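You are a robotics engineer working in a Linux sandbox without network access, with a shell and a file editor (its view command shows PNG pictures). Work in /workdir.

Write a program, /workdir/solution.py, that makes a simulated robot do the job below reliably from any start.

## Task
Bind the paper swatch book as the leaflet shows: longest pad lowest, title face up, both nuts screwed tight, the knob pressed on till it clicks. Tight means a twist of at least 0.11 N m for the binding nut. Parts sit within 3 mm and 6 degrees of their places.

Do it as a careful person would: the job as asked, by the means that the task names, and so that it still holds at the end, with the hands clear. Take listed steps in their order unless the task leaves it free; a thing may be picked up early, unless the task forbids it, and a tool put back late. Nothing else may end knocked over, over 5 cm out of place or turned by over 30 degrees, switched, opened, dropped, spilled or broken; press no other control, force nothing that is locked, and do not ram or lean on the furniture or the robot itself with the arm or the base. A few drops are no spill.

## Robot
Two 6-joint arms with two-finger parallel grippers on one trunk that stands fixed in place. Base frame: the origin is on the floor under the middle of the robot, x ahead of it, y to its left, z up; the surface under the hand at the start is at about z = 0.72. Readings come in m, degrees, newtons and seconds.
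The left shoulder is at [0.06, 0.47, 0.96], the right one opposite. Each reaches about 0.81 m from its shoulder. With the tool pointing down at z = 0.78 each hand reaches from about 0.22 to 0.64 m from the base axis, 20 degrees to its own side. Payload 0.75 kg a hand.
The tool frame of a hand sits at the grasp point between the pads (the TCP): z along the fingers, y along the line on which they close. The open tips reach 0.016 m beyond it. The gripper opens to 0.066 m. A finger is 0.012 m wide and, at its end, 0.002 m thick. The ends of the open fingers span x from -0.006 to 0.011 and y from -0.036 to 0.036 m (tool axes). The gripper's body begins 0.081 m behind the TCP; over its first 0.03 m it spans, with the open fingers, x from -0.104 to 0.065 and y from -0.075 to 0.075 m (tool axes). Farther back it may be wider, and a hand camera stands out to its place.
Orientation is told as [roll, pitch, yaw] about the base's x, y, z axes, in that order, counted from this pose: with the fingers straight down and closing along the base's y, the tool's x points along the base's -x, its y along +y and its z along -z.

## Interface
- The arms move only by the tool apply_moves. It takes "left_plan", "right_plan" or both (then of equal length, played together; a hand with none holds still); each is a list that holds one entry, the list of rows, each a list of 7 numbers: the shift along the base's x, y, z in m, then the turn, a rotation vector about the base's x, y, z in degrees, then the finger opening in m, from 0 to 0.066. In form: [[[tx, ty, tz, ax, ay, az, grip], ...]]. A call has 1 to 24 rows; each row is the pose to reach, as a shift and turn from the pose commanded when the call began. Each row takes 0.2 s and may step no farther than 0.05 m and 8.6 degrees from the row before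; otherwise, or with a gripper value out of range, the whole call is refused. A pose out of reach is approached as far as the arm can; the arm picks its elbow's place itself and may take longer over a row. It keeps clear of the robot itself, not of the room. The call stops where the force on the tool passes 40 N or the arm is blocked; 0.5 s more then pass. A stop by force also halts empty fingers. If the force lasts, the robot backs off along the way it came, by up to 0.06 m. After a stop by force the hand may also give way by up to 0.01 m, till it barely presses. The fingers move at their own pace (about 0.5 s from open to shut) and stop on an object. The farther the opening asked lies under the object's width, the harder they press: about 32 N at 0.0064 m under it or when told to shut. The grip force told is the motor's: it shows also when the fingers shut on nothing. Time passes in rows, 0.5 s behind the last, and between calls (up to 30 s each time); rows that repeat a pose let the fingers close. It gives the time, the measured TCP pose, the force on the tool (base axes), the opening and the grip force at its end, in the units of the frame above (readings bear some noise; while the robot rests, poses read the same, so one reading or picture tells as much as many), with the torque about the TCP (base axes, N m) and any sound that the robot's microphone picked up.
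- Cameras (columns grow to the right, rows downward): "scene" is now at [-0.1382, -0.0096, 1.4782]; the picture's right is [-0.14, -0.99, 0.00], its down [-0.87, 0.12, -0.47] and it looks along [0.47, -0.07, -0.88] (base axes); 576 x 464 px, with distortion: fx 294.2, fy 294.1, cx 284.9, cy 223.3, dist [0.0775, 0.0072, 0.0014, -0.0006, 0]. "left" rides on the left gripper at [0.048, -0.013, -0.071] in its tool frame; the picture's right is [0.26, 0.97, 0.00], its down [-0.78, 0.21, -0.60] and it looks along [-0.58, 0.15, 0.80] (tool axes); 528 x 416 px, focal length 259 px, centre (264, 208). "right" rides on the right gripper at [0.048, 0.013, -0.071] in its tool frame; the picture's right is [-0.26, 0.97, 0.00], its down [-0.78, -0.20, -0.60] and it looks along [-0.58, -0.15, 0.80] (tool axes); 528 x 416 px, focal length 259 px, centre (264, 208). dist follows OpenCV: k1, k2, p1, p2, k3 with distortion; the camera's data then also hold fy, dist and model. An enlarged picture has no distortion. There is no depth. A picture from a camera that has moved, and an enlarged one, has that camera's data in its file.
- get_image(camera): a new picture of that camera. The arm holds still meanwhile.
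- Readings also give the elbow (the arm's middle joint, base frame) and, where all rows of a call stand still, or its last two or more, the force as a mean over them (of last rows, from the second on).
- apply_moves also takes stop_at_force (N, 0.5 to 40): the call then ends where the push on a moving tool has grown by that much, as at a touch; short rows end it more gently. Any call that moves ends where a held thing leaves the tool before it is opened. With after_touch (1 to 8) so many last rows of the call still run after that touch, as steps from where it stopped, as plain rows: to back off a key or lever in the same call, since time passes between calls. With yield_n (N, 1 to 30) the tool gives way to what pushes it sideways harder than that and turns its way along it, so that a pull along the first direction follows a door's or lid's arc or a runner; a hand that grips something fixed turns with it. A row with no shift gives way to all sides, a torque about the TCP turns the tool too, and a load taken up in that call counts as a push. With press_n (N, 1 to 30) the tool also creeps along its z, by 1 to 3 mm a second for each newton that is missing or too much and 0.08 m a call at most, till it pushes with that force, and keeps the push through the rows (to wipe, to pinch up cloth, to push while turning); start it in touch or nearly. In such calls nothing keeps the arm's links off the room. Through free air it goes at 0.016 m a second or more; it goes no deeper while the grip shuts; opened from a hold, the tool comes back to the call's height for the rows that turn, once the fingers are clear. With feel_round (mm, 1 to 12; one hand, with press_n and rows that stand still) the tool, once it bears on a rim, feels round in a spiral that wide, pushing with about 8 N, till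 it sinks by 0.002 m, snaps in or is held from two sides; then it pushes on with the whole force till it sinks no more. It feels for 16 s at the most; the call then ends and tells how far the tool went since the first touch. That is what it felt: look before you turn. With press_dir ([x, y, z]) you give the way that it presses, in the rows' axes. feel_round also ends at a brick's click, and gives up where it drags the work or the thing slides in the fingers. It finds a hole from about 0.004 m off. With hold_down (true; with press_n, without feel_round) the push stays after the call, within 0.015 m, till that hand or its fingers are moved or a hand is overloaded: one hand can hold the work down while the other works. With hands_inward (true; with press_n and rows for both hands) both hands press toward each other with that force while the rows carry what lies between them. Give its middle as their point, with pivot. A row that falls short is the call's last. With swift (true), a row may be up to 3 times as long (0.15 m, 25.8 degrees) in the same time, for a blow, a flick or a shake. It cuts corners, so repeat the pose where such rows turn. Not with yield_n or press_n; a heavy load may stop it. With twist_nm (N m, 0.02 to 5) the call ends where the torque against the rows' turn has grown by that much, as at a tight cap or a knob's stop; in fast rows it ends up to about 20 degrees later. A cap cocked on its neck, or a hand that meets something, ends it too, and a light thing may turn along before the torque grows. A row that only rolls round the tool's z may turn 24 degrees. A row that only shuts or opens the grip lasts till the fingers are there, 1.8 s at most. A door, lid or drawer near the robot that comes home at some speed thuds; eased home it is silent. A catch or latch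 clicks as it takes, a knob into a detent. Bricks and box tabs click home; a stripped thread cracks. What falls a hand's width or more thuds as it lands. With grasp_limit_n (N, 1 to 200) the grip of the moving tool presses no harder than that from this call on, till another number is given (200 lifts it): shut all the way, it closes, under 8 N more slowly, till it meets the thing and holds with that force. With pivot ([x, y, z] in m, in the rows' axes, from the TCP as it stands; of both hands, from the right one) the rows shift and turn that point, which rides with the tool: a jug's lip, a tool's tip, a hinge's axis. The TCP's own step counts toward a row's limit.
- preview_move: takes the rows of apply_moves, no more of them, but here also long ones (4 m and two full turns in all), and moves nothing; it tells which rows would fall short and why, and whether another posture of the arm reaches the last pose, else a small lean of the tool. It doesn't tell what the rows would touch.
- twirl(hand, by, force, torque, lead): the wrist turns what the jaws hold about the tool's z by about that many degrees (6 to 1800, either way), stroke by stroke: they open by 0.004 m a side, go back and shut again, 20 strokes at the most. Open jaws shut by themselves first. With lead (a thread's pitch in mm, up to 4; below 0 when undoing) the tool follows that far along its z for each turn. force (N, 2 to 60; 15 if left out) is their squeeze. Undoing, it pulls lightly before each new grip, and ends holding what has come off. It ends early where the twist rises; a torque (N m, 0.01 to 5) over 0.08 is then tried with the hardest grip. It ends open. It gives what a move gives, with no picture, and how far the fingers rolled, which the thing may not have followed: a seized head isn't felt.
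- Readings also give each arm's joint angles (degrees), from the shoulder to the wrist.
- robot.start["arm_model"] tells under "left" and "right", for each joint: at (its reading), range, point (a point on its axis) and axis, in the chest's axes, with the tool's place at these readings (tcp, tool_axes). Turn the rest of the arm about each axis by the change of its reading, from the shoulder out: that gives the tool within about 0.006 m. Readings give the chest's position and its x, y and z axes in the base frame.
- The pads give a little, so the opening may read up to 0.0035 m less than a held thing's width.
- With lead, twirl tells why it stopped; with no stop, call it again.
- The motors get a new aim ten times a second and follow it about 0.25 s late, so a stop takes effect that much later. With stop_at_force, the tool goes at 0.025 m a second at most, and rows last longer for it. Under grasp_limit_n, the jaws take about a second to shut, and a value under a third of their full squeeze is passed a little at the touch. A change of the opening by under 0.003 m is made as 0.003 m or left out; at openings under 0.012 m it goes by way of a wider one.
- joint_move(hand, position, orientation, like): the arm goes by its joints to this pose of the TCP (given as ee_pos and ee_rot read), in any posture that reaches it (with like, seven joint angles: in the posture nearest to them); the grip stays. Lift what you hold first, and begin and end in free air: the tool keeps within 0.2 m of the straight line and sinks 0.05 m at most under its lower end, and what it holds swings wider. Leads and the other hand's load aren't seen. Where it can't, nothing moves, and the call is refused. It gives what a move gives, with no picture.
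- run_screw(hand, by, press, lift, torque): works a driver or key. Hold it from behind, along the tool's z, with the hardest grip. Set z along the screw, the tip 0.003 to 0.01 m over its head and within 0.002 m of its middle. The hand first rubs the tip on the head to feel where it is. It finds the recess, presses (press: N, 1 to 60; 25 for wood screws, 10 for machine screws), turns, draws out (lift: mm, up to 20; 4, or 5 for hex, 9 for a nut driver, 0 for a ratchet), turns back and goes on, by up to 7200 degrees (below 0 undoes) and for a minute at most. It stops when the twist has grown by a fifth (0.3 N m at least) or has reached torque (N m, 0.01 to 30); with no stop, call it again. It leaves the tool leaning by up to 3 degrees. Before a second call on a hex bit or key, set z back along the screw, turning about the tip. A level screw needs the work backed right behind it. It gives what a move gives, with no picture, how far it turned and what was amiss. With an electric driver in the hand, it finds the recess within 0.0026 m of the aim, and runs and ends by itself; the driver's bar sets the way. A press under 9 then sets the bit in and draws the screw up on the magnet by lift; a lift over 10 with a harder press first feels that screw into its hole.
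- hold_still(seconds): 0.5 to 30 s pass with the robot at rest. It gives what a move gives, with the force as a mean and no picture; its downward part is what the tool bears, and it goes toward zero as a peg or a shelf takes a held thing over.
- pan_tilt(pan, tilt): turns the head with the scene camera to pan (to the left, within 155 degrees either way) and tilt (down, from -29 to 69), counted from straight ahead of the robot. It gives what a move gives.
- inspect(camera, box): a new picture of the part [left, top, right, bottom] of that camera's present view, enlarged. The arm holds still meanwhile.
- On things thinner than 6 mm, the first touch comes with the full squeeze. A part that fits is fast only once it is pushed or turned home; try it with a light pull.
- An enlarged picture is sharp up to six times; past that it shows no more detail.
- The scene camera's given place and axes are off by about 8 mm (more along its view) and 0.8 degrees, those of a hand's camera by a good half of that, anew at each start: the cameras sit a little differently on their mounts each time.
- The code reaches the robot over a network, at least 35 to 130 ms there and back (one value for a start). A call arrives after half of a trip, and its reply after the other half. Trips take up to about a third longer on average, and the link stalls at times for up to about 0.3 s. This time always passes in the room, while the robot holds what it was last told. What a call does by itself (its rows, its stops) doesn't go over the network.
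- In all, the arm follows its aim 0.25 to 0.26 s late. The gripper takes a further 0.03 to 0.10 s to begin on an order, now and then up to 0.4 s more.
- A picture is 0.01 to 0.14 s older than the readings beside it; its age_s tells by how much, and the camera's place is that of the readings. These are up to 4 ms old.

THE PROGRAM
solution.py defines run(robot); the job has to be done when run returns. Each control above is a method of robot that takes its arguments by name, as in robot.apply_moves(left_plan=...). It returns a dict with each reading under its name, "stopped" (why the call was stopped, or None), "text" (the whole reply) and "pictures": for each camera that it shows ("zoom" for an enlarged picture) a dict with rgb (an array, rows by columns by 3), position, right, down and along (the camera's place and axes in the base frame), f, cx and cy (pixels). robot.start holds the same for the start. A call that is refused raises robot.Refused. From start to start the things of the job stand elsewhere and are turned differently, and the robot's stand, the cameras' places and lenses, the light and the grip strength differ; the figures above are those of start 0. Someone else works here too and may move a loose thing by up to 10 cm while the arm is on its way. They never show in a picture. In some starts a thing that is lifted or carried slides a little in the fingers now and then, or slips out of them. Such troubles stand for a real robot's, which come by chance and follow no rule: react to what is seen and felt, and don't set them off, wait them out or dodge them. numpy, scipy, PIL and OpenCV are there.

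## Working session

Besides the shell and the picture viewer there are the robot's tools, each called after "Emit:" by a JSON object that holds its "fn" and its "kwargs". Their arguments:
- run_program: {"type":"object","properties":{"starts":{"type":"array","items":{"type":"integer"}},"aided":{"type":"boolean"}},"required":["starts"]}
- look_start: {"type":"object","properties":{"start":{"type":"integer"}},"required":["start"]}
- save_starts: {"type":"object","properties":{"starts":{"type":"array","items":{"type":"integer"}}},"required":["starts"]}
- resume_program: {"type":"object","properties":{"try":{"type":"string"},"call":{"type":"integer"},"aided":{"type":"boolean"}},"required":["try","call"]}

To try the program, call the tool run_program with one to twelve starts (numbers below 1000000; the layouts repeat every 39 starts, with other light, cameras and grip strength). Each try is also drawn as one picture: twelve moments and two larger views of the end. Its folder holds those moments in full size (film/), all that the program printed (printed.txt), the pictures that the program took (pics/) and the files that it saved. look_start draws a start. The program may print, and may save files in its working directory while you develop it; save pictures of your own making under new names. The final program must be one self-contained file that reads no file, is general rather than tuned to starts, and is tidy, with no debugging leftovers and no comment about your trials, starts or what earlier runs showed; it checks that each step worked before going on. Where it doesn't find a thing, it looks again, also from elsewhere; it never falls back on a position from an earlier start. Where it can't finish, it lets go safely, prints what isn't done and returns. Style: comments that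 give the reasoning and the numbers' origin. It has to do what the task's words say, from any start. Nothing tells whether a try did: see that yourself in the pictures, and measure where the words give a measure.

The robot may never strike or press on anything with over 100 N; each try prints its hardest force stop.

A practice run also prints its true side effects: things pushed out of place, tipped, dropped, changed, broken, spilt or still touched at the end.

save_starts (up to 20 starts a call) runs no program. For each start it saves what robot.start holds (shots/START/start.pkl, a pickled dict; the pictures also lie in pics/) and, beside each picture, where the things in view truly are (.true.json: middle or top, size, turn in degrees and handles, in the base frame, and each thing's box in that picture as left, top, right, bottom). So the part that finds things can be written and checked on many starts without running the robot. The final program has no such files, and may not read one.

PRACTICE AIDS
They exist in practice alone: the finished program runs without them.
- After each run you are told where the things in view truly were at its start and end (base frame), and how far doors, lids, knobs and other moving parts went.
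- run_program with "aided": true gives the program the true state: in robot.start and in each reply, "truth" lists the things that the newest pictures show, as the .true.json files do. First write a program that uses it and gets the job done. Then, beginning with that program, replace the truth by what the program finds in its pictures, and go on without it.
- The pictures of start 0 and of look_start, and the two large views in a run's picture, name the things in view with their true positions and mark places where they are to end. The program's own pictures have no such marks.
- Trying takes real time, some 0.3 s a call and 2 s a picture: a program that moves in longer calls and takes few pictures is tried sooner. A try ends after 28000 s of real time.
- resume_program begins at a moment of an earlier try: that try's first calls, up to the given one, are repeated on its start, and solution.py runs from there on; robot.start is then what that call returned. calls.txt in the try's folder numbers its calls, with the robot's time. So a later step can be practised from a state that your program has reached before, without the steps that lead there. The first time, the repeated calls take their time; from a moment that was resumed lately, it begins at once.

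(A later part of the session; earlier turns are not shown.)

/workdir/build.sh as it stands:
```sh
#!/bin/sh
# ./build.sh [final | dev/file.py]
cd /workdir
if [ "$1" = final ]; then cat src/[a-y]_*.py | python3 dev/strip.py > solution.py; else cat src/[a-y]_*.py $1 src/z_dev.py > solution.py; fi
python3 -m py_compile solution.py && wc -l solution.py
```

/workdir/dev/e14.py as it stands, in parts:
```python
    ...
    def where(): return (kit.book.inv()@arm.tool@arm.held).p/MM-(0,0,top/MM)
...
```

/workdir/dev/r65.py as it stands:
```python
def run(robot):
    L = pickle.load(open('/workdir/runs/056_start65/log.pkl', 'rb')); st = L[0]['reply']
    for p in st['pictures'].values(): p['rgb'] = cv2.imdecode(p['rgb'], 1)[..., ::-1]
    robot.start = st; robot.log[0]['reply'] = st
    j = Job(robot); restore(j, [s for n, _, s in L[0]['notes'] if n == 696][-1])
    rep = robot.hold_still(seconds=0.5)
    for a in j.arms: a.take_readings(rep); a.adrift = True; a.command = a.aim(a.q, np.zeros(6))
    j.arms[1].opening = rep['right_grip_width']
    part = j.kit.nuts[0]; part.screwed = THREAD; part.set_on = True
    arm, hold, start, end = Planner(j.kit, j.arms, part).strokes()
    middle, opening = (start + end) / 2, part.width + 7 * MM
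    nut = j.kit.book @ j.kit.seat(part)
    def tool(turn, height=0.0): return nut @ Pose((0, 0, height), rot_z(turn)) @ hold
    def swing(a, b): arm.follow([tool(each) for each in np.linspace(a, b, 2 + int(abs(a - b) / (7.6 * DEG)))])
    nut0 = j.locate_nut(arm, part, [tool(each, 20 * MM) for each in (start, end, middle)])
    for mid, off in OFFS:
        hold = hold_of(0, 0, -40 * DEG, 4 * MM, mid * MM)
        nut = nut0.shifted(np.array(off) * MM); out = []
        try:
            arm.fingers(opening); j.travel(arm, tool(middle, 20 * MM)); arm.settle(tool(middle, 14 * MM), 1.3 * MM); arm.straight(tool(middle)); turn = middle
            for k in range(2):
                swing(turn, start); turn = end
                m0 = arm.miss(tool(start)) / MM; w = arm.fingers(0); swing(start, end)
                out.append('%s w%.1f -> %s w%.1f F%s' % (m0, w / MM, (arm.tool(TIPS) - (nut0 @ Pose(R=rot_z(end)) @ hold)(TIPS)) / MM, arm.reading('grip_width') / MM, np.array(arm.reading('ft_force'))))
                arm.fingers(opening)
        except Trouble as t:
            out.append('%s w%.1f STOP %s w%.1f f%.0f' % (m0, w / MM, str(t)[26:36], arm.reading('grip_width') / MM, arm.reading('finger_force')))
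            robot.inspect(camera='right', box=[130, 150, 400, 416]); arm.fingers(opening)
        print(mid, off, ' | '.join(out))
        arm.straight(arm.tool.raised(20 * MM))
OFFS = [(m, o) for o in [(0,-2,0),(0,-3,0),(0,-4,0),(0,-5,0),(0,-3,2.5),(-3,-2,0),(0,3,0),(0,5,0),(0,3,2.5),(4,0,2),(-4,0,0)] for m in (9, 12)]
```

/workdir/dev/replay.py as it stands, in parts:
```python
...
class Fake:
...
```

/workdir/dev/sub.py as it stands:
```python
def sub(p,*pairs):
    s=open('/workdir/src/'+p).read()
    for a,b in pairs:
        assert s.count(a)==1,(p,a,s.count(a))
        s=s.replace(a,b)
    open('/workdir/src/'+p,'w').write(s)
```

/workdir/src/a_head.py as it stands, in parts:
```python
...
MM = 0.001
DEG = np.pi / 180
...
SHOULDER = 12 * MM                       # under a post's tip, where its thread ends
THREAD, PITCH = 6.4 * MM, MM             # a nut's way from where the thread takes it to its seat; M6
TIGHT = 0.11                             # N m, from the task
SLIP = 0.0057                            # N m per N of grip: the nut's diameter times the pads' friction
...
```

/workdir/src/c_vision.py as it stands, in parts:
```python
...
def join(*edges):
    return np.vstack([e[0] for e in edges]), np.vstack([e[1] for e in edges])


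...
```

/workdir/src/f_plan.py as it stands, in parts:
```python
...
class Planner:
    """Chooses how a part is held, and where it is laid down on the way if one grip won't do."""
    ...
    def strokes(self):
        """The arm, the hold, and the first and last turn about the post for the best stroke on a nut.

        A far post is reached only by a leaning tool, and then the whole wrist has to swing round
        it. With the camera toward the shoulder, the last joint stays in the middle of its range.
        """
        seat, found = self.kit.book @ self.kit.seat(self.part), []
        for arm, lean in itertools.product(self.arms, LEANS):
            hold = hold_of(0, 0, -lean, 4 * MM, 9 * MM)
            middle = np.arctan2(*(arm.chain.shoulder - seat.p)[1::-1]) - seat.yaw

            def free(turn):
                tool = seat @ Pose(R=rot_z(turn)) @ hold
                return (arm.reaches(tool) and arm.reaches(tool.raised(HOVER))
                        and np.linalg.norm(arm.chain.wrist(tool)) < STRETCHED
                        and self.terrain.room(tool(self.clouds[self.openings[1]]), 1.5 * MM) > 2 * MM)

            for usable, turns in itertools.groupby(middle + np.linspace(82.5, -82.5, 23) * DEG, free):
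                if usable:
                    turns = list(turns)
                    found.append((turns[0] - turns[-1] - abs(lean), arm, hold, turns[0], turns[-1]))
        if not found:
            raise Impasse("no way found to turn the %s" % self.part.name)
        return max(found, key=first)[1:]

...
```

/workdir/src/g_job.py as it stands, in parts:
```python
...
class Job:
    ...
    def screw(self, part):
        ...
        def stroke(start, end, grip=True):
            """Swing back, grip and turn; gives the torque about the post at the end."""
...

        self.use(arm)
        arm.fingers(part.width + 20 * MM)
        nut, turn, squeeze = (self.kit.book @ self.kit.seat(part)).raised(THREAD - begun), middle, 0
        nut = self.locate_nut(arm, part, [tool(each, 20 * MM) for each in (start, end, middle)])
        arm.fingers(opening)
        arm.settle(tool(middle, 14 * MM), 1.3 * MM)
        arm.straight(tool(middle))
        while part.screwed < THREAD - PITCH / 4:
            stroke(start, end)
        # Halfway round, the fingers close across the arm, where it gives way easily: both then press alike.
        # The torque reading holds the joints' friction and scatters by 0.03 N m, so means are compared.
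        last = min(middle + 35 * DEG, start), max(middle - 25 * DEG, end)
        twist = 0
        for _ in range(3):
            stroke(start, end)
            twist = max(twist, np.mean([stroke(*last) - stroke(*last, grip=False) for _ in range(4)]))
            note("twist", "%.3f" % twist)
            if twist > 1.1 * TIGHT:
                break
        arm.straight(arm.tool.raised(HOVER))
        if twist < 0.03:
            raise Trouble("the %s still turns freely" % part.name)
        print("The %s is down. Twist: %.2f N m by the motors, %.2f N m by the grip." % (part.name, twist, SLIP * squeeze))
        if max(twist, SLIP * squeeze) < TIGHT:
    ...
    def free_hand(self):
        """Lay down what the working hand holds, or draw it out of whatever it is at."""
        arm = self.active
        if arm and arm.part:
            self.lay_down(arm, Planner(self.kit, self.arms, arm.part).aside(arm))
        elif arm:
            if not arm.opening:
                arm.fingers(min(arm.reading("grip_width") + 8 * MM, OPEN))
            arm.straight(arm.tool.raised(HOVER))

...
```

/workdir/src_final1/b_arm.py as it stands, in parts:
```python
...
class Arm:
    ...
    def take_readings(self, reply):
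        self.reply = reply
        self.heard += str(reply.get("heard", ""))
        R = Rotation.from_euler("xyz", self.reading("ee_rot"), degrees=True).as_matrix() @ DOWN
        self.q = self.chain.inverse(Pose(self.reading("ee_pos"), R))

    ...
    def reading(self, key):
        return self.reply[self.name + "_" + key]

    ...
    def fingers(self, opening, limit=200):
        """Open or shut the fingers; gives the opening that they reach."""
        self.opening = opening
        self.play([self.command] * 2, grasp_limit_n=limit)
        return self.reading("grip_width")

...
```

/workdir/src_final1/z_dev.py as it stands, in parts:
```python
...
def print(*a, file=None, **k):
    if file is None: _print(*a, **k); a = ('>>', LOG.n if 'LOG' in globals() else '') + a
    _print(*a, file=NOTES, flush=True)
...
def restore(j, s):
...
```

Emit:
{"fn": "resume_program", "kwargs": {"try": "055_start65", "call": 656, "aided": true}}

```text
start 65: the program ran to its end; ended at 1644 s after 313 calls; force stops 0; side effects: none; picture: runs/059_start65/film.png
truly, at the start (base frame, m): swatch pad middle [0.391, 0.197, 0.741], turned -90.0 degrees; swatch pad middle [0.387, -0.159, 0.741], turned -90.0 degrees; swatch pad middle [0.383, -0.335, 0.741], turned -90.0 degrees; swatch pad middle [0.379, 0.285, 0.741], turned -90.0 degrees; swatch pad middle [0.375, 0.109, 0.741], turned -90.0 degrees; swatch pad middle [0.371, -0.247, 0.741], turned -90.0 degrees; swatch pad middle [0.553, 0.285, 0.741], turned -90.0 degrees; swatch pad middle [0.557, 0.109, 0.741], turned -90.0 degrees; swatch pad middle [0.561, -0.247, 0.741], turned -90.0 degrees; front cover middle [0.566, -0.159, 0.74], turned -90.0 degrees; spine strip middle [0.57, 0.197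, 0.74], turned -90.0 degrees; binding nut middle [0.645, 0.239, 0.726], turned 155.0 degrees; binding nut middle [0.597, -0.308, 0.735], turned -18.0 degrees; posted back cover middle [0.44, -0.025, 0.758], turned -90.0 degrees; swatch kit board middle [0.46, -0.025, 0.729], turned -90.0 degrees
truly, at the end (base frame, m): swatch pad middle [0.515, -0.036, 0.742], turned -28.0 degrees; swatch pad middle [0.517, -0.032, 0.746], turned -28.0 degrees; swatch pad middle [0.519, -0.028, 0.75], turned -28.0 degrees; swatch pad middle [0.521, -0.025, 0.754], turned -28.0 degrees; swatch pad middle [0.522, -0.021, 0.758], turned -28.0 degrees; swatch pad middle [0.524, -0.018, 0.762], turned -28.0 degrees; swatch pad middle [0.527, -0.014, 0.766], turned -28.0 degrees; swatch pad middle [0.529, -0.011, 0.77], turned -27.0 degrees; swatch pad middle [0.531, -0.008, 0.774], turned -27.0 degrees; front cover middle [0.533, -0.003, 0.777], turned -27.0 degrees; spine strip middle [0.542, 0.017, 0.78], turned -27.0 degrees; binding nut middle [0.529, 0.023, 0.788], turned -164.0 degrees; posted back cover middle [0.508, -0.049, 0.763], turned -28.0 degrees; swatch kit board middle [0.459, -0.025, 0.729], turned -90.0 degrees; swatch book leaflet middle [0.841, 0.21, 0.853], turned -88.0 degrees
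.9 STOP in row 5 ( w0.0 f26
87 STOPPED in row 13 (right hand): the held thing left the tool; the comm
12 (0, -4, 0) [ 1.3 -3.4 -2. ] w14.3 STOP in row 13  w0.0 f25
101 STOPPED in row 4 (right hand): the held thing left the tool; the comma
9 (0, -5, 0) [ 2.2 -3.9 -1.5] w12.6 STOP in row 4 ( w0.0 f25
113 STOPPED in row 5 (right hand): the held thing left the tool; the comma
12 (0, -5, 0) [ 1.9 -3.1 -2.5] w13.9 STOP in row 5 ( w0.0 f24
125 STOPPED in row 5 (right hand): the held thing left the tool; the comma
9 (0, -3, 2.5) [ 1.  -4.1 -2.9] w13.3 STOP in row 5 ( w0.0 f25
139 STOPPED in row 13 (right hand): the held thing left the tool; the comm
12 (0, -3, 2.5) [ 0.9 -2.6 -2.5] w14.6 STOP in row 13  w0.0 f25
9 (-3, -2, 0) [3.1 5.  8.9] w0.0 -> [ 0.4 -5.3  0.8] w0.0 F[-6.  -8.6  3.2] | [-0.3 -0.6 -1.4] w0.0 -> [-3.7 -2.8 -2.2] w0.0 F[ -6.7 -10.3   3. ]
12 (-3, -2, 0) [ 1.  -1.5 -1.4] w0.0 -> [-3.  -1.8 -1.6] w0.0 F[-7.  -9.8  3. ] | [ 0.2 -0.3 -1.3] w0.0 -> [-2.4 -2.2 -2.3] w0.0 F[ -7.5 -10.2   3.5]
9 (0, 3, 0) [-0.1 -0.4 -1.2] w0.0 -> [-0.5  2.6 -2.7] w0.0 F[-7.2 -9.4  2.8] | [ 0.4  0.  -1.4] w0.0 -> [-0.1  3.  -2.7] w0.0 F[ -6.  -10.6   2.3]
12 (0, 3, 0) [-0.2 -0.6 -1.4] w0.0 -> [-0.3  2.1 -2.9] w0.0 F[-7.8 -9.9  3.3] | [-0.3 -0.9 -1.4] w0.0 -> [-0.1  2.  -2.2] w0.0 F[-5.9 -9.7  3.2]
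9 (0, 5, 0) [ 0.5 -1.  -1.4] w0.0 -> [-0.5  4.4 -2.1] w0.0 F[-6.8 -9.7  2.9] | [ 0.1 -1.1 -1.3] w0.0 -> [-0.   4.4 -1.9] w0.0 F[ -6.7 -10.9   2.4]
12 (0, 5, 0) [ 1.  -0.9 -1.3] w0.0 -> [-1.   5.5 -1.3] w0.0 F[ -6.7 -11.9   3.3] | [ 0.6 -1.1 -1.5] w0.0 -> [-0.6  4.  -1.4] w0.0 F[ -7.4 -11.3   2.7]
9 (0, 3, 2.5) [ 0.9 -2.5 -2.8] w0.0 -> [-0.   2.9  0.8] w0.0 F[ -6.4 -10.7   2.1] | [ 0.  -1.6 -2.6] w0.0 -> [-0.5  2.9  0.4] w0.0 F[-6.7 -9.7  2.9]
12 (0, 3, 2.5) [ 0.8 -2.  -1.8] w0.0 -> [0.  2.9 0.7] w0.0 F[ -7.1 -11.1   2.6] | [-0.  -2.2 -1.6] w0.0 -> [0.3 2.1 0.3] w0.0 F[ -6.4 -10.3   3.3]
9 (4, 0, 2) [-0.7 -1.8 -3.2] w0.0 -> [ 3.8 -1.6 -0.7] w0.0 F[ -7.7 -11.2   1.8] | [-0.5 -2.4 -3.3] w0.0 -> [ 3.3 -1.4 -0.6] w0.0 F[ -6.5 -11.4   3.4]
12 (4, 0, 2) [-0.5 -2.4 -3.6] w0.0 -> [ 2.9 -1.1 -1.7] w0.0 F[ -7.2 -10.2   2.2] | [-0.  -1.4 -3.2] w0.0 -> [ 3.3 -1.9 -1.3] w0.0 F[ -6.8 -10.1   2.5]
9 (-4, 0, 0) [-0.3 -0.4 -1.5] w0.0 -> [-4.8 -0.4 -2.5] w0.0 F[-6.7 -9.7  2.9] | [-1.4  0.2 -1.5] w0.0 -> [-4.4 -1.2 -2. ] w0.0 F[ -6.4 -10.5   2.4]
12 (-4, 0, 0) [-0.6  1.1 -1.5] w0.0 -> [-4.  -0.6 -2.9] w0.0 F[ -6.3 -10.4   2.7] | [ 0.1 -1.5 -1.6] w0.0 -> [-4.7 -0.6 -2.7] w0.0 F[-7.1 -9.8  2.2]
cpu 2
```

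```bash
cd /workdir; head -22 runs/059_start65/printed.txt | cut -c1-200; ls runs/059_start65/pics runs/059_start65/film; python3 - <<'E'
exec(open('/workdir/dev/replay.py').read())
F=Fake('059_start65',False)
for i,e in enumerate(F.L):
    if 120<=i<=156:
        r=e['reply']; b=[(t['centre'],t['yaw']) for t in r.get('truth',[]) if 'back' in t['name']]
        print(i,e['fn'][:5],len(e['k'].get('right_plan',[[]])[0]),r.get('right_ee_pos'),r.get('right_grip_width'),r.get('right_ft_force'),b,(r.get('stopped') or '')[:20])
E
```

```text
17 STOPPED in row 8 (right hand): the held thing left the tool; the comma
9 (0, -2, 0) [ 1.5 -2.3 -1. ] w14.3 STOP in row 8 ( w0.0 f25
33 STOPPED in row 13 (right hand): the held thing left the tool; the comm
12 (0, -2, 0) [ 1.3 -2.3 -2. ] w14.6 -> [-2.4 -0.6 -3.3] w14.6 F[ -7.  -11.1   2.6] | [ 1.4 -3.6 -2.7] w14.6 STOP in row 13  w0.0 f25
50 STOPPED in row 9 (right hand): the held thing left the tool; the comma
9 (0, -3, 0) [ 0.8 -2.1 -2.5] w14.3 STOP in row 9 ( w0.0 f25
63 STOPPED in row 14 (right hand): the held thing left the tool; the comm
12 (0, -3, 0) [ 0.9 -2.6 -3.2] w14.6 STOP in row 14  w0.0 f25
75 STOPPED in row 5 (right hand): the held thing left the tool; the comma
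9 (0, -4, 0) [ 0.6 -2.4 -2.2] w13.9 STOP in row 5 ( w0.0 f26
87 STOPPED in row 13 (right hand): the held thing left the tool; the comm
12 (0, -4, 0) [ 1.3 -3.4 -2. ] w14.3 STOP in row 13  w0.0 f25
101 STOPPED in row 4 (right hand): the held thing left the tool; the comma
9 (0, -5, 0) [ 2.2 -3.9 -1.5] w12.6 STOP in row 4 ( w0.0 f25
113 STOPPED in row 5 (right hand): the held thing left the tool; the comma
12 (0, -5, 0) [ 1.9 -3.1 -2.5] w13.9 STOP in row 5 ( w0.0 f24
125 STOPPED in row 5 (right hand): the held thing left the tool; the comma
9 (0, -3, 2.5) [ 1.  -4.1 -2.9] w13.3 STOP in row 5 ( w0.0 f25
139 STOPPED in row 13 (right hand): the held thing left the tool; the comm
12 (0, -3, 2.5) [ 0.9 -2.6 -2.5] w14.6 STOP in row 13  w0.0 f25
9 (-3, -2, 0) [3.1 5.  8.9] w0.0 -> [ 0.4 -5.3  0.8] w0.0 F[-6.  -8.6  3.2] | [-0.3 -0.6 -1.4] w0.0 -> [-3.7 -2.8 -2.2] w0.0 F[ -6.7 -10.3   3. ]
12 (-3, -2, 0) [ 1.  -1.5 -1.4] w0.0 -> [-3.  -1.8 -1.6] w0.0 F[-7.  -9.8  3. ] | [ 0.2 -0.3 -1.3] w0.0 -> [-2.4 -2.2 -2.3] w0.0 F[ -7.5 -10.2   3.5]
runs/059_start65/film:
00_1106s.png
01_1165s.png
02_1165s.png
03_1227s.png
04_1294s.png
05_1362s.png
06_1362s.png
07_1435s.png
08_1511s.png
09_1592s.png
10_1592s.png
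11_1644s.png

runs/059_start65/pics:
712_zoom.json
712_zoom.png
717_zoom.json
717_zoom.png
720_zoom.json
720_zoom.png
722_zoom.json
722_zoom.png
730_zoom.json
730_zoom.png
746_zoom.json
746_zoom.png
764_zoom.json
764_zoom.png
777_zoom.json
777_zoom.png
789_zoom.json
789_zoom.png
802_zoom.json
802_zoom.png
816_zoom.json
816_zoom.png
828_zoom.json
828_zoom.png
840_zoom.json
840_zoom.png
855_zoom.json
855_zoom.png
120 apply 14 [0.5141, -0.0235, 0.8163] 0.0221 [1.6, 0.9, 2.8] [([0.439, -0.025, 0.758], -90.0)] 
121 apply 3 [0.5116, -0.0229, 0.8089] 0.0221 [-1.9, -2.1, 2.2] [([0.439, -0.025, 0.758], -90.0)] 
122 apply 3 [0.5115, -0.0239, 0.7927] 0.0221 [-7.1, -6.2, 2.0] [([0.439, -0.025, 0.758], -90.0)] 
123 apply 8 [0.5144, -0.0261, 0.7962] 0.0221 [-10.4, -5.9, 2.7] [([0.439, -0.025, 0.758], -90.0)] 
124 apply 2 [0.5143, -0.0258, 0.7966] 0.0133 [-8.4, -5.5, 2.7] [([0.439, -0.024, 0.758], -90.0)] 
125 apply 15 [0.5159, -0.0256, 0.7999] 0.0 [-5.0, -3.4, 1.1] [([0.439, -0.025, 0.758], -90.0)] stopped in row 5 (ri
126 inspe 0 None None None [([0.439, -0.025, 0.758], -90.0)] 
127 apply 2 [0.5213, -0.0292, 0.8013] 0.0218 [-0.5, -2.3, 1.1] [([0.439, -0.025, 0.758], -90.0)] 
128 apply 4 [0.5206, -0.0292, 0.818] 0.0221 [1.1, 0.0, -4.6] [([0.439, -0.025, 0.758], -90.0)] 
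129 apply 2 [0.5207, -0.0291, 0.8184] 0.0221 [1.1, 0.5, -4.9] [([0.439, -0.025, 0.758], -90.0)] 
130 apply 2 [0.5208, -0.0292, 0.8204] 0.0221 [2.0, -0.6, -5.0] [([0.439, -0.025, 0.758], -90.0)] 
131 joint 0 [0.5209, -0.0297, 0.823] 0.0221 [6.1, 4.6, -5.6] [([0.439, -0.025, 0.758], -90.0)] 
132 apply 15 [0.5171, -0.0222, 0.8171] 0.0221 [1.6, 0.7, 2.3] [([0.439, -0.025, 0.758], -90.0)] 
133 apply 3 [0.5164, -0.0213, 0.8107] 0.0221 [2.5, 0.3, 3.1] [([0.439, -0.025, 0.758], -90.0)] 
134 apply 2 [0.5145, -0.0206, 0.8174] 0.0221 [9.7, 7.6, -4.4] [([0.439, -0.025, 0.758], -90.0)] 
135 apply 3 [0.5147, -0.0213, 0.8087] 0.0221 [-0.9, 0.3, 2.4] [([0.439, -0.025, 0.758], -90.0)] 
136 apply 3 [0.5145, -0.0219, 0.7943] 0.0221 [-4.3, -5.4, 3.1] [([0.439, -0.025, 0.758], -90.0)] 
137 apply 7 [0.5143, -0.0222, 0.7965] 0.0221 [-11.1, -6.4, 3.1] [([0.439, -0.025, 0.758], -90.0)] 
138 apply 2 [0.5141, -0.0217, 0.7964] 0.0146 [-4.6, -2.2, 1.6] [([0.439, -0.025, 0.758], -90.0)] 
139 apply 15 [0.5189, -0.0258, 0.7966] 0.0 [1.6, 3.1, -1.4] [([0.44, -0.022, 0.76], -90.0)] stopped in row 13 (r
140 inspe 0 None None None [([0.44, -0.023, 0.76], -90.0)] 
141 apply 2 [0.52, -0.027, 0.7964] 0.0095 [-1.3, 1.5, 2.2] [([0.44, -0.022, 0.761], -89.0)] 
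142 apply 4 [0.5174, -0.0291, 0.8049] 0.0095 [2.3, 1.8, -7.8] [([0.438, -0.025, 0.769], -88.0)] 
143 apply 2 [0.5175, -0.029, 0.8053] 0.0095 [0.9, 2.2, -8.0] [([0.439, -0.026, 0.769], -88.0)] 
144 apply 4 [0.5146, -0.03, 0.814] 0.0102 [2.2, 3.2, -8.3] [([0.439, -0.032, 0.771], -86.0)] 
145 joint 0 [0.515, -0.0294, 0.8191] 0.0105 [4.8, 5.8, -7.4] [([0.441, -0.032, 0.774], -86.0)] 
146 apply 16 [0.5086, -0.0205, 0.8098] 0.0112 [-2.1, -0.9, 1.6] [([0.451, -0.058, 0.77], -55.0)] 
147 apply 2 [0.5081, -0.0231, 0.8078] 0.0112 [3.9, 4.9, -8.0] [([0.45, -0.061, 0.769], -55.0)] 
148 apply 2 [0.5102, -0.0225, 0.8065] 0.0116 [-5.8, -3.8, 2.8] [([0.452, -0.061, 0.769], -54.0)] 
149 apply 3 [0.5131, -0.0211, 0.8006] 0.0116 [-5.2, -7.6, 8.4] [([0.453, -0.06, 0.767], -53.0)] 
150 apply 8 [0.5133, -0.0163, 0.8052] 0.0122 [-7.9, -4.1, 7.3] [([0.5, -0.083, 0.767], -12.0)] 
151 apply 2 [0.5131, -0.0207, 0.7981] 0.0 [-2.4, -0.2, 4.0] [([0.504, -0.084, 0.763], -9.0)] 
152 apply 15 [0.5146, -0.024, 0.7986] 0.0 [-6.0, -8.6, 3.2] [([0.501, -0.075, 0.763], -14.0)] 
153 apply 2 [0.5126, -0.0211, 0.7983] 0.0221 [-3.1, -5.0, 3.1] [([0.5, -0.061, 0.763], -15.0)] 
154 apply 15 [0.5101, -0.0216, 0.7952] 0.0221 [-9.7, -5.7, 2.8] [([0.499, -0.06, 0.763], -15.0)] 
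155 apply 2 [0.511, -0.0215, 0.7949] 0.0 [-2.5, -1.4, 2.8] [([0.5, -0.06, 0.763], -15.0)] 
156 apply 15 [0.5107, -0.0217, 0.7957] 0.0 [-6.7, -10.3, 3.0] [([0.5, -0.06, 0.763], -15.0)] 
```

```bash
cd /workdir; python3 - <<'E'
s=open('dev/r65.py').read()
s=s.replace("    for mid, off in OFFS:\n","    start, end = middle + 35 * DEG, middle - 25 * DEG\n    for mid, off in OFFS:\n")
s=s.replace("robot.inspect(camera='right', box=[130, 150, 400, 416]); arm.fingers(opening)","robot.inspect(camera='right', box=[130, 150, 400, 416])")
s=s.replace("' | '.join(out))","' | '.join(out), [(t['centre'], t['yaw']) for t in arm.reply['truth'] if 'back' in t['name']])")
s=s[:s.index('OFFS = [')]+"""OFFS = [(m, o) for o in [(0,-2,0),(0,-3,0),(3,3,0),(-3,3,0),(4,4,2),(0,-4,0),(-3,-3,0),(3,-3,0),(-2,-2,3),(0,-5,0)] for m in (12, 9)]\n"""
open('dev/r65.py','w').write(s)
E
./build.sh dev/r65.py
```

```text
1946 solution.py
```

Emit:
{"fn": "resume_program", "kwargs": {"try": "055_start65", "call": 656, "aided": true}}

```text
start 65: the program ran to its end; ended at 1527 s after 268 calls; force stops 0; side effects: none; picture: runs/060_start65/film.png
truly, at the start (base frame, m): swatch pad middle [0.391, 0.197, 0.741], turned -90.0 degrees; swatch pad middle [0.387, -0.159, 0.741], turned -90.0 degrees; swatch pad middle [0.383, -0.335, 0.741], turned -90.0 degrees; swatch pad middle [0.379, 0.285, 0.741], turned -90.0 degrees; swatch pad middle [0.375, 0.109, 0.741], turned -90.0 degrees; swatch pad middle [0.371, -0.247, 0.741], turned -90.0 degrees; swatch pad middle [0.553, 0.285, 0.741], turned -90.0 degrees; swatch pad middle [0.557, 0.109, 0.741], turned -90.0 degrees; swatch pad middle [0.561, -0.247, 0.741], turned -90.0 degrees; front cover middle [0.566, -0.159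, 0.74], turned -90.0 degrees; spine strip middle [0.57, 0.197, 0.74], turned -90.0 degrees; binding nut middle [0.645, 0.239, 0.726], turned 155.0 degrees; binding nut middle [0.597, -0.308, 0.735], turned -18.0 degrees; posted back cover middle [0.44, -0.025, 0.758], turned -90.0 degrees; swatch kit board middle [0.46, -0.025, 0.729], turned -90.0 degrees
truly, at the end (base frame, m): swatch pad middle [0.454, -0.025, 0.737], turned -90.0 degrees; swatch pad middle [0.458, -0.025, 0.741], turned -90.0 degrees; swatch pad middle [0.462, -0.024, 0.745], turned -90.0 degrees; swatch pad middle [0.466, -0.024, 0.749], turned -90.0 degrees; swatch pad middle [0.47, -0.024, 0.753], turned -90.0 degrees; swatch pad middle [0.474, -0.024, 0.757], turned -90.0 degrees; swatch pad middle [0.478, -0.024, 0.761], turned -90.0 degrees; swatch pad middle [0.481, -0.024, 0.765], turned -90.0 degrees; swatch pad middle [0.485, -0.024, 0.769], turned -90.0 degrees; front cover middle [0.49, -0.023, 0.772], turned -91.0 degrees; spine strip middle [0.512, -0.023, 0.775], turned -91.0 degrees; binding nut middle [0.512, -0.009, 0.783], turned 118.0 degrees; swatch kit board middle [0.459, -0.025, 0.729], turned -90.0 degrees; posted back cover middle [0.438, -0.025, 0.758], turned -90.0 degrees; swatch book leaflet middle [0.841, 0.21, 0.853], turned -88.0 degrees
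, -0.025, 0.758], -90.0)]
12 (-3, 3, 0) [ 1.2 -2.  -1. ] w14.6 -> [ 0.3 -0.7 -1.4] w14.6 F[-4.8 -9.7  3.1] | [ 1.6 -2.5 -0.5] w14.6 -> [-0.3 -0.4 -1. ] w14.6 F[ -5.4 -10.3   3.1] [([0.439, -0.025, 0.758], -90.0)]
9 (-3, 3, 0) [ 0.6 -0.6  0.2] w14.6 -> [-0.3 -0.3 -0.9] w14.6 F[ -4.8 -10.2   3.3] | [-0.  -1.2 -1.3] w14.6 -> [-1.9 -1.  -1.8] w14.6 F[-5.3 -9.7  2. ] [([0.438, -0.025, 0.758], -90.0)]
12 (4, 4, 2) [-0.6 -1.3 -1.4] w14.6 -> [6.8 1.3 1.1] w13.9 F[-3.5 -7.1  2.5] | [-1.  -1.  -2.4] w14.6 -> [6.2 1.  1.2] w13.9 F[-3.2 -7.3  2.1] [([0.438, -0.025, 0.758], -90.0)]
9 (4, 4, 2) [-1.1 -1.4 -2.8] w14.6 -> [ 3.8  1.1 -1.4] w14.6 F[-5.7 -9.3  2.5] | [-1.  -1.4 -2.4] w14.6 -> [ 4.6  1.3 -1. ] w14.6 F[-6.7 -9.7  2.7] [([0.439, -0.025, 0.758], -90.0)]
153 STOPPED in row 12 (right hand): the held thing left the tool; the comm
12 (0, -4, 0) [-0.2 -2.6 -2.7] w14.6 STOP in row 12  w0.0 f25 [([0.439, -0.025, 0.758], -90.0)]
166 STOPPED in row 9 (right hand): the held thing left the tool; the comma
9 (0, -4, 0) [ 0.3 -2.5 -1. ] w14.3 STOP in row 9 ( w0.0 f25 [([0.439, -0.023, 0.76], -90.0)]
12 (-3, -3, 0) [ 1.  -1.5 -1.3] w14.6 -> [-4.6 -2.1 -1. ] w14.6 F[-7.2 -7.6  3.3] | [ 0.9 -2.2 -0.4] w14.6 -> [-4.9 -2.2 -1.1] w14.6 F[-6.6 -7.7  2.6] [([0.438, -0.025, 0.758], -90.0)]
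192 STOPPED in row 9 (right hand): the held thing left the tool; the comma
9 (-3, -3, 0) [ 0.7 -2.7 -1.2] w14.3 STOP in row 9 ( w0.0 f25 [([0.439, -0.023, 0.76], -90.0)]
12 (3, -3, 0) [2.3 3.8 9.7] w0.0 -> [0.7 2.3 5.4] w0.0 F[-8.1 -8.6  7. ] | [-0.2 -0.1 -0.7] w14.6 -> [-0.4 -0.5 -1.3] w14.6 F[-5.8 -7.6  3.2] [([0.439, -0.025, 0.758], -90.0)]
218 STOPPED in row 11 (right hand): the held thing left the tool; the comm
9 (3, -3, 0) [-0.1 -2.  -1.9] w14.6 STOP in row 11  w0.0 f24 [([0.439, -0.025, 0.758], -90.0)]
12 (-2, -2, 3) [ 0.4 -2.2 -2.4] w14.6 -> [-4.  -1.9  0.8] w14.6 F[-4.9 -8.7  1.9] | [-0.1 -2.7 -2.2] w14.6 -> [-3.9 -1.7  0.5] w14.6 F[-5.4 -8.2  2.7] [([0.438, -0.025, 0.758], -90.0)]
242 STOPPED in row 8 (right hand): the held thing left the tool; the comma
9 (-2, -2, 3) [ 1.  -3.4 -2.2] w14.6 STOP in row 8 ( w0.0 f25 [([0.439, -0.022, 0.76], -90.0)]
255 STOPPED in row 11 (right hand): the held thing left the tool; the comm
12 (0, -5, 0) [ 1.1 -2.4 -1.1] w14.6 STOP in row 11  w0.0 f25 [([0.439, -0.022, 0.76], -90.0)]
266 STOPPED in row 4 (right hand): the held thing left the tool; the comma
9 (0, -5, 0) [ 1.4 -2.8 -1.8] w13.3 STOP in row 4 ( w0.0 f25 [([0.438, -0.024, 0.758], -90.0)]
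cpu 2
```

```bash
cd /workdir; head -9 runs/060_start65/printed.txt | cut -c1-220; cat > dev/q.py <<'E'
exec(open('/workdir/dev/replay.py').read())
exec(open('/workdir/src/z_dev.py').read().split('def pk')[1].join(['import copy\ndef pk','']).split('_init =')[0])
for d in sys.argv[1:]:
    F=Fake(d,False); j=Job(F); base=F.L[0]['base']; out=[]
    for n,k,s in F.L[0]['notes']:
        if k!='stroke': continue
        restore(j,s); a=j.active; r=F.L[n-base]['reply']
        if r[a.name+'_finger_force']>5: continue
        a.take_readings(r); q1=a.q; a.take_readings(F.L[n-base-1]['reply']); q0=a.q
        out.append((a.name,(q1-q0)/DEG,(a.command-q1)/DEG,a.lag/DEG,q1/DEG))
    for grp in (out[:4],out[-4:]):
        print(d,grp[0][0],'q',grp[0][4],'way',grp[0][1]); print('   actual',np.mean([g[2] for g in grp],0),'sd',np.std([g[2] for g in grp],0)); print('   model ',np.where(grp[0][1]>0,grp[0][3][1],grp[0][3][0]),'other',np.where(grp[0][1]<0,grp[0][3][1],grp[0][3][0]))
E
python3 dev/q.py 056_start65 056_start75 056_start59 056_start45
```

```text
12 (0, -2, 0) [ 1.9 -2.1  0.7] w15.0 -> [-0.8 -1.4  0.4] w14.6 F[-5.3 -8.6  2.8] | [ 2.4 -2.6  1.3] w14.6 -> [-1.5 -1.5  0.8] w14.6 F[-5.6 -9.   3.9] [([0.44, -0.025, 0.758], -90.0)]
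32 STOPPED in row 8 (right hand): the held thing left the tool; the comma
9 (0, -2, 0) [ 1.8 -3.8 -2.4] w14.3 STOP in row 8 ( w0.0 f25 [([0.44, -0.023, 0.76], -90.0)]
44 STOPPED in row 11 (right hand): the held thing left the tool; the comm
12 (0, -3, 0) [ 1.3 -3.6 -1.6] w14.6 STOP in row 11  w0.0 f25 [([0.443, -0.019, 0.77], -90.0)]
61 STOPPED in row 8 (right hand): the held thing left the tool; the comma
9 (0, -3, 0) [ 1.5 -1.9 -2.1] w14.6 STOP in row 8 ( w0.0 f25 [([0.44, -0.024, 0.758], -90.0)]
12 (3, 3, 0) [ 1.4 -2.2 -1.2] w14.6 -> [ 4.3  0.9 -1.7] w14.6 F[-6.5 -9.5  2. ] | [ 1.2 -1.5 -1.7] w14.6 -> [ 4.5  0.7 -1.9] w14.6 F[-6.6 -9.9  2.3] [([0.44, -0.025, 0.758], -90.0)]
9 (3, 3, 0) [ 0.7 -3.1 -3.1] w14.6 -> [ 3.3  0.3 -3.2] w14.6 F[-3.8 -8.4  2.2] | [ 1.5 -3.2 -1.6] w14.6 -> [ 4.7  1.  -1.8] w14.6 F[-4.6 -8.1  2.8] [([0.44, -0.025, 0.758], -90.0)]
056_start65 right q [ 51.09  51.79  67.93 -40.13  33.15  56.44] way [ 14.46  -3.     6.29 -81.89  -9.57 130.37]
   actual [ 0.2  -0.71 -0.94 -0.66  0.25  0.63] sd [0.05 0.08 0.15 0.23 0.11 0.15]
   model  [ 0.3  -2.27 -0.17 -0.17 -0.25  0.16] other [-0.35 -0.67 -0.88  0.02 -0.03 -0.33]
056_start65 right q [ 48.61  49.25  70.63 -32.51  35.56  50.2 ] way [ 13.13  -2.26   4.58 -67.93  -7.62 119.3 ]
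   actual [ 0.14 -0.78 -0.82 -0.29  0.11  0.36] sd [0.08 0.12 0.22 0.2  0.27 0.19]
   model  [ 0.33 -2.36 -0.17 -0.24 -0.29  0.32] other [-0.31 -0.68 -0.95  0.03  0.06 -0.36]
056_start75 right q [ 50.62  51.54  65.38 -28.47  35.55  49.63] way [ 12.77  -2.56   4.9  -63.34  -7.68 112.89]
   actual [ 0.16 -0.4  -1.07 -0.43  0.01  0.52] sd [0.06 0.07 0.17 0.33 0.22 0.34]
   model  [ 0.27 -2.18 -0.35 -0.31 -0.24  0.26] other [-0.28 -0.53 -0.93 -0.02  0.1  -0.3 ]
056_start75 right q [ 49.85  46.65  77.89 -46.46  27.75  68.85] way [ 15.34  -2.22   4.47 -95.27  -8.68 147.26]
   actual [ 0.09 -0.43 -1.16 -0.08  0.02 -0.02] sd [0.03 0.11 0.22 0.55 0.15 0.67]
   model  [ 0.27 -2.1  -0.35 -0.3  -0.38  0.26] other [-0.32 -0.46 -1.06  0.03  0.1  -0.35]
056_start59 left q [ 39.4   51.88  66.55  41.71  30.59 -58.99] way [ -14.4    -2.99    5.94   79.58   -9.4  -127.78]
   actual [-0.26 -0.45 -1.14  0.56  0.17 -0.61] sd [0.05 0.07 0.23 0.51 0.14 0.58]
   model  [-0.3  -2.12 -0.33  0.05 -0.16 -0.24] other [ 0.34 -0.58 -1.02 -0.1  -0.01  0.2 ]
056_start59 right q [ 47.31  48.18  72.23 -28.87  34.92  55.33] way [ 13.24  -2.57   4.87 -68.64  -7.84 120.15]
   actual [ 0.11 -0.27 -1.61  0.17  0.44 -0.2 ] sd [0.03 0.16 0.26 0.14 0.22 0.2 ]
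   model  [ 0.24 -2.17 -0.24 -0.05 -0.16  0.11] other [-0.41 -0.52 -1.14  0.1  -0.08 -0.32]
056_start45 right q [42.34 50.1  61.41 -2.01 69.43 26.96] way [-0.14  0.16 -0.3  -0.03  0.6  59.07]
   actual [-0.44 -1.97 -0.58  0.15  0.05  0.29] sd [0.01 0.05 0.06 0.05 0.17 0.07]
   model  [-0.17 -0.09 -1.23 -0.1   0.2   0.13] other [ 0.24 -1.88 -0.55  0.1   0.   -0.17]
056_start45 right q [39.6  45.75 70.08 -2.08 64.88 26.7 ] way [-0.5   0.21 -0.39 -0.12  0.37 59.46]
   actual [-0.38 -2.   -0.53  0.15  0.07  0.59] sd [0.02 0.08 0.18 0.04 0.23 0.07]
   model  [-0.4  -0.36 -1.19 -0.18  0.25  0.11] other [ 0.24 -1.92 -0.49  0.09  0.   -0.27]
```

```bash
cd /workdir; cat dev/sub.py; cat > dev/e61.py <<'E'
exec(open('/workdir/dev/sub.py').read())
sub('a_head.py',
("THREAD, PITCH = 6.4 * MM, MM             # a nut's way from where the thread takes it to its seat; M6\n",
 "THREAD, PITCH = 6.4 * MM, MM             # a nut's way from where the thread takes it to its seat; M6\n"
 "FREE_RUN = 5.9 * MM                      # the part of that way before it bears on the strip\n"))
sub('f_plan.py',
("            hold = hold_of(0, 0, -lean, 4 * MM, 9 * MM)\n",
 "            hold = hold_of(0, 0, -lean, 4 * MM, 12 * MM)     # as much finger ahead of the nut's axis as behind it\n"))
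sub('g_job.py',
("""        while part.screwed < THREAD - PITCH / 4:
            stroke(start, end)
        # Halfway round, the fingers close across the arm, where it gives way easily: both then press alike.
        # The torque reading holds the joints' friction and scatters by 0.03 N m, so means are compared.
        last = min(middle + 35 * DEG, start), max(middle - 25 * DEG, end)
        twist = 0
        for _ in range(3):
            stroke(start, end)
            twist""",
"""        while part.screwed + PITCH * (start - end) / (2 * np.pi) < FREE_RUN:
            stroke(start, end)
        # On a tight nut one finger may roll while the other slips. 35 degrees are 4.7 mm of rolling, too little
        # to leave the pads. Halfway round they close across the arm, where it gives way easily: both press alike.
        last = min(middle + 20 * DEG, start), max(middle - 15 * DEG, end)
        while part.screwed < THREAD:
            stroke(*last)
        # The torque reading holds the joints' friction and scatters by 0.03 N m, so means are compared.
        twist = 0
        for _ in range(3):
            twist"""),
("""            if not arm.opening:
                arm.fingers(min""",
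"""            if not arm.opening and arm.reading("grip_width") > MM:       # empty ones might wedge between the posts
                arm.fingers(min"""))
E
python3 dev/e61.py; cat > dev/q.py <<'E'
exec(open('/workdir/dev/replay.py').read())
exec(open('/workdir/src/z_dev.py').read().split('def pk')[1].join(['import copy\ndef pk','']).split('_init =')[0])
import os
_h=hold_of
seen=set()
for d in sorted(os.listdir('/workdir/runs'),reverse=True):
    if not os.path.exists('/workdir/runs/%s/log.pkl'%d) or d[:3]<'044' or d[:3]>'056': continue
    st=int(d.split('start')[1])
    if st in seen: continue
    F=Fake(d,False)
    S=[s for n,k,s in F.L[0].get('notes',[]) if k=='nut']
    if len(S)<2: continue
    seen.add(st); j=Job(F); out=[]
    for i,s in ((0,S[0]),(1,S[-1])):
        restore(j,s)
        for m in (9,12):
            hold_of=lambda x,h,l,lo,mid: _h(x,h,l,lo,m*MM)
            try:
                a,h,s0,e0=Planner(j.kit,j.arms,j.kit.nuts[i]).strokes(); out.append('%s%3.0f/%2.0f'%(a.name[0],(s0-e0)/DEG,-np.arcsin(h.R[2,0])/DEG))
            except Impasse: out.append('NONE')
    print(st,(j.kit.book.p[:2]*1e3).round(),*out)
E
python3 dev/q.py
```

```text
def sub(p,*pairs):
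    s=open('/workdir/src/'+p).read()
    for a,b in pairs:
        assert s.count(a)==1,(p,a,s.count(a))
        s=s.replace(a,b)
    open('/workdir/src/'+p,'w').write(s)
75 [514. -29.] r 90/35 r 90/40 r120/40 r120/40
65 [522. -26.] r 90/40 r 90/40 r105/35 r105/35
59 [514. -23.] l 90/40 r 90/40 r105/35 r105/35
45 [ 463. -122.] r165/-0 r165/-0 r165/-0 r165/-0
7 [469. -70.] r135/15 r135/15 r165/-0 r165/-0
4 [459. -70.] r150/15 r150/15 r165/-0 r165/-0
3 [512. -22.] r 90/40 r 90/40 r105/35 r105/35
2 [461. -81.] r165/10 r165/10 r165/-0 r165/-0
12 [470. -69.] r135/15 r135/15 r165/-0 r165/-0
0 [ 462. -122.] r165/-0 r165/-0 r165/-0 r165/-0
38 [ 464. -173.] r165/-0 r165/-0 r165/-0 r165/-0
35 [466. -74.] r150/20 r150/20 r165/-0 r165/-0
34 [ 516. -121.] r150/30 r150/30 r165/10 r165/10
32 [463. -80.] r165/20 r165/20 r165/-0 r165/-0
30 [ 510. -125.] r150/15 r150/15 r165/-0 r165/-0
29 [ 518. -120.] r150/30 r150/30 r165/10 r165/10
28 [466. -80.] r150/10 r150/10 r165/-0 r165/-0
25 [ 513. -128.] r150/15 r150/15 r165/-0 r165/-0
22 [ 513. -129.] r150/15 r150/15 r165/-0 r165/-0
21 [515. -79.] r120/30 r120/30 r135/20 r135/20
18 [459. -73.] r150/10 r150/10 r165/-0 r165/-0
15 [463. -73.] r150/15 r150/15 r165/-0 r165/-0
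24 [467. -79.] r150/15 r150/15 r165/-0 r165/-0
19 [462. -76.] r150/15 r150/15 r165/-0 r165/-0
```

```bash
cd /workdir; cat > dev/q.py <<'E'
import pickle,os
G={}
for d in sorted(os.listdir('/workdir/runs'),reverse=True):
    p='/workdir/runs/%s/log.pkl'%d; st=int(d.split('start')[1])
    if not os.path.exists(p) or st in G or d[:3]<'035': continue
    L=pickle.load(open(p,'rb')); f=sorted(max(e['reply'].get('right_finger_force',0),e['reply'].get('left_finger_force',0)) for e in L)
    f=[x for x in f if x>12]
    if len(f)>20: G[st]=f[len(f)*3//4]
print(sorted(G.items(),key=lambda t:t[1]))
E
python3 dev/q.py; ./build.sh
```

```text
[(10, 21.2), (13, 21.6), (15, 23.0), (31, 23.5), (18, 24.0), (5, 24.2), (16, 24.2), (59, 24.9), (32, 25.0), (23, 25.3), (6, 26.4), (12, 26.9), (24, 27.0), (1, 27.8), (27, 27.9), (37, 28.8), (20, 29.0), (9, 29.1), (33, 29.1), (36, 29.2), (19, 30.0), (4, 30.8), (22, 30.9), (28, 31.7), (2, 31.8), (7, 31.9), (14, 31.9), (0, 32.0), (26, 32.0), (11, 32.0), (65, 32.2), (8, 32.2), (38, 32.7), (30, 32.7), (29, 32.7), (25, 32.7), (35, 32.8), (75, 32.9), (45, 32.9), (3, 32.9), (34, 32.9), (21, 32.9)]
1916 solution.py
```

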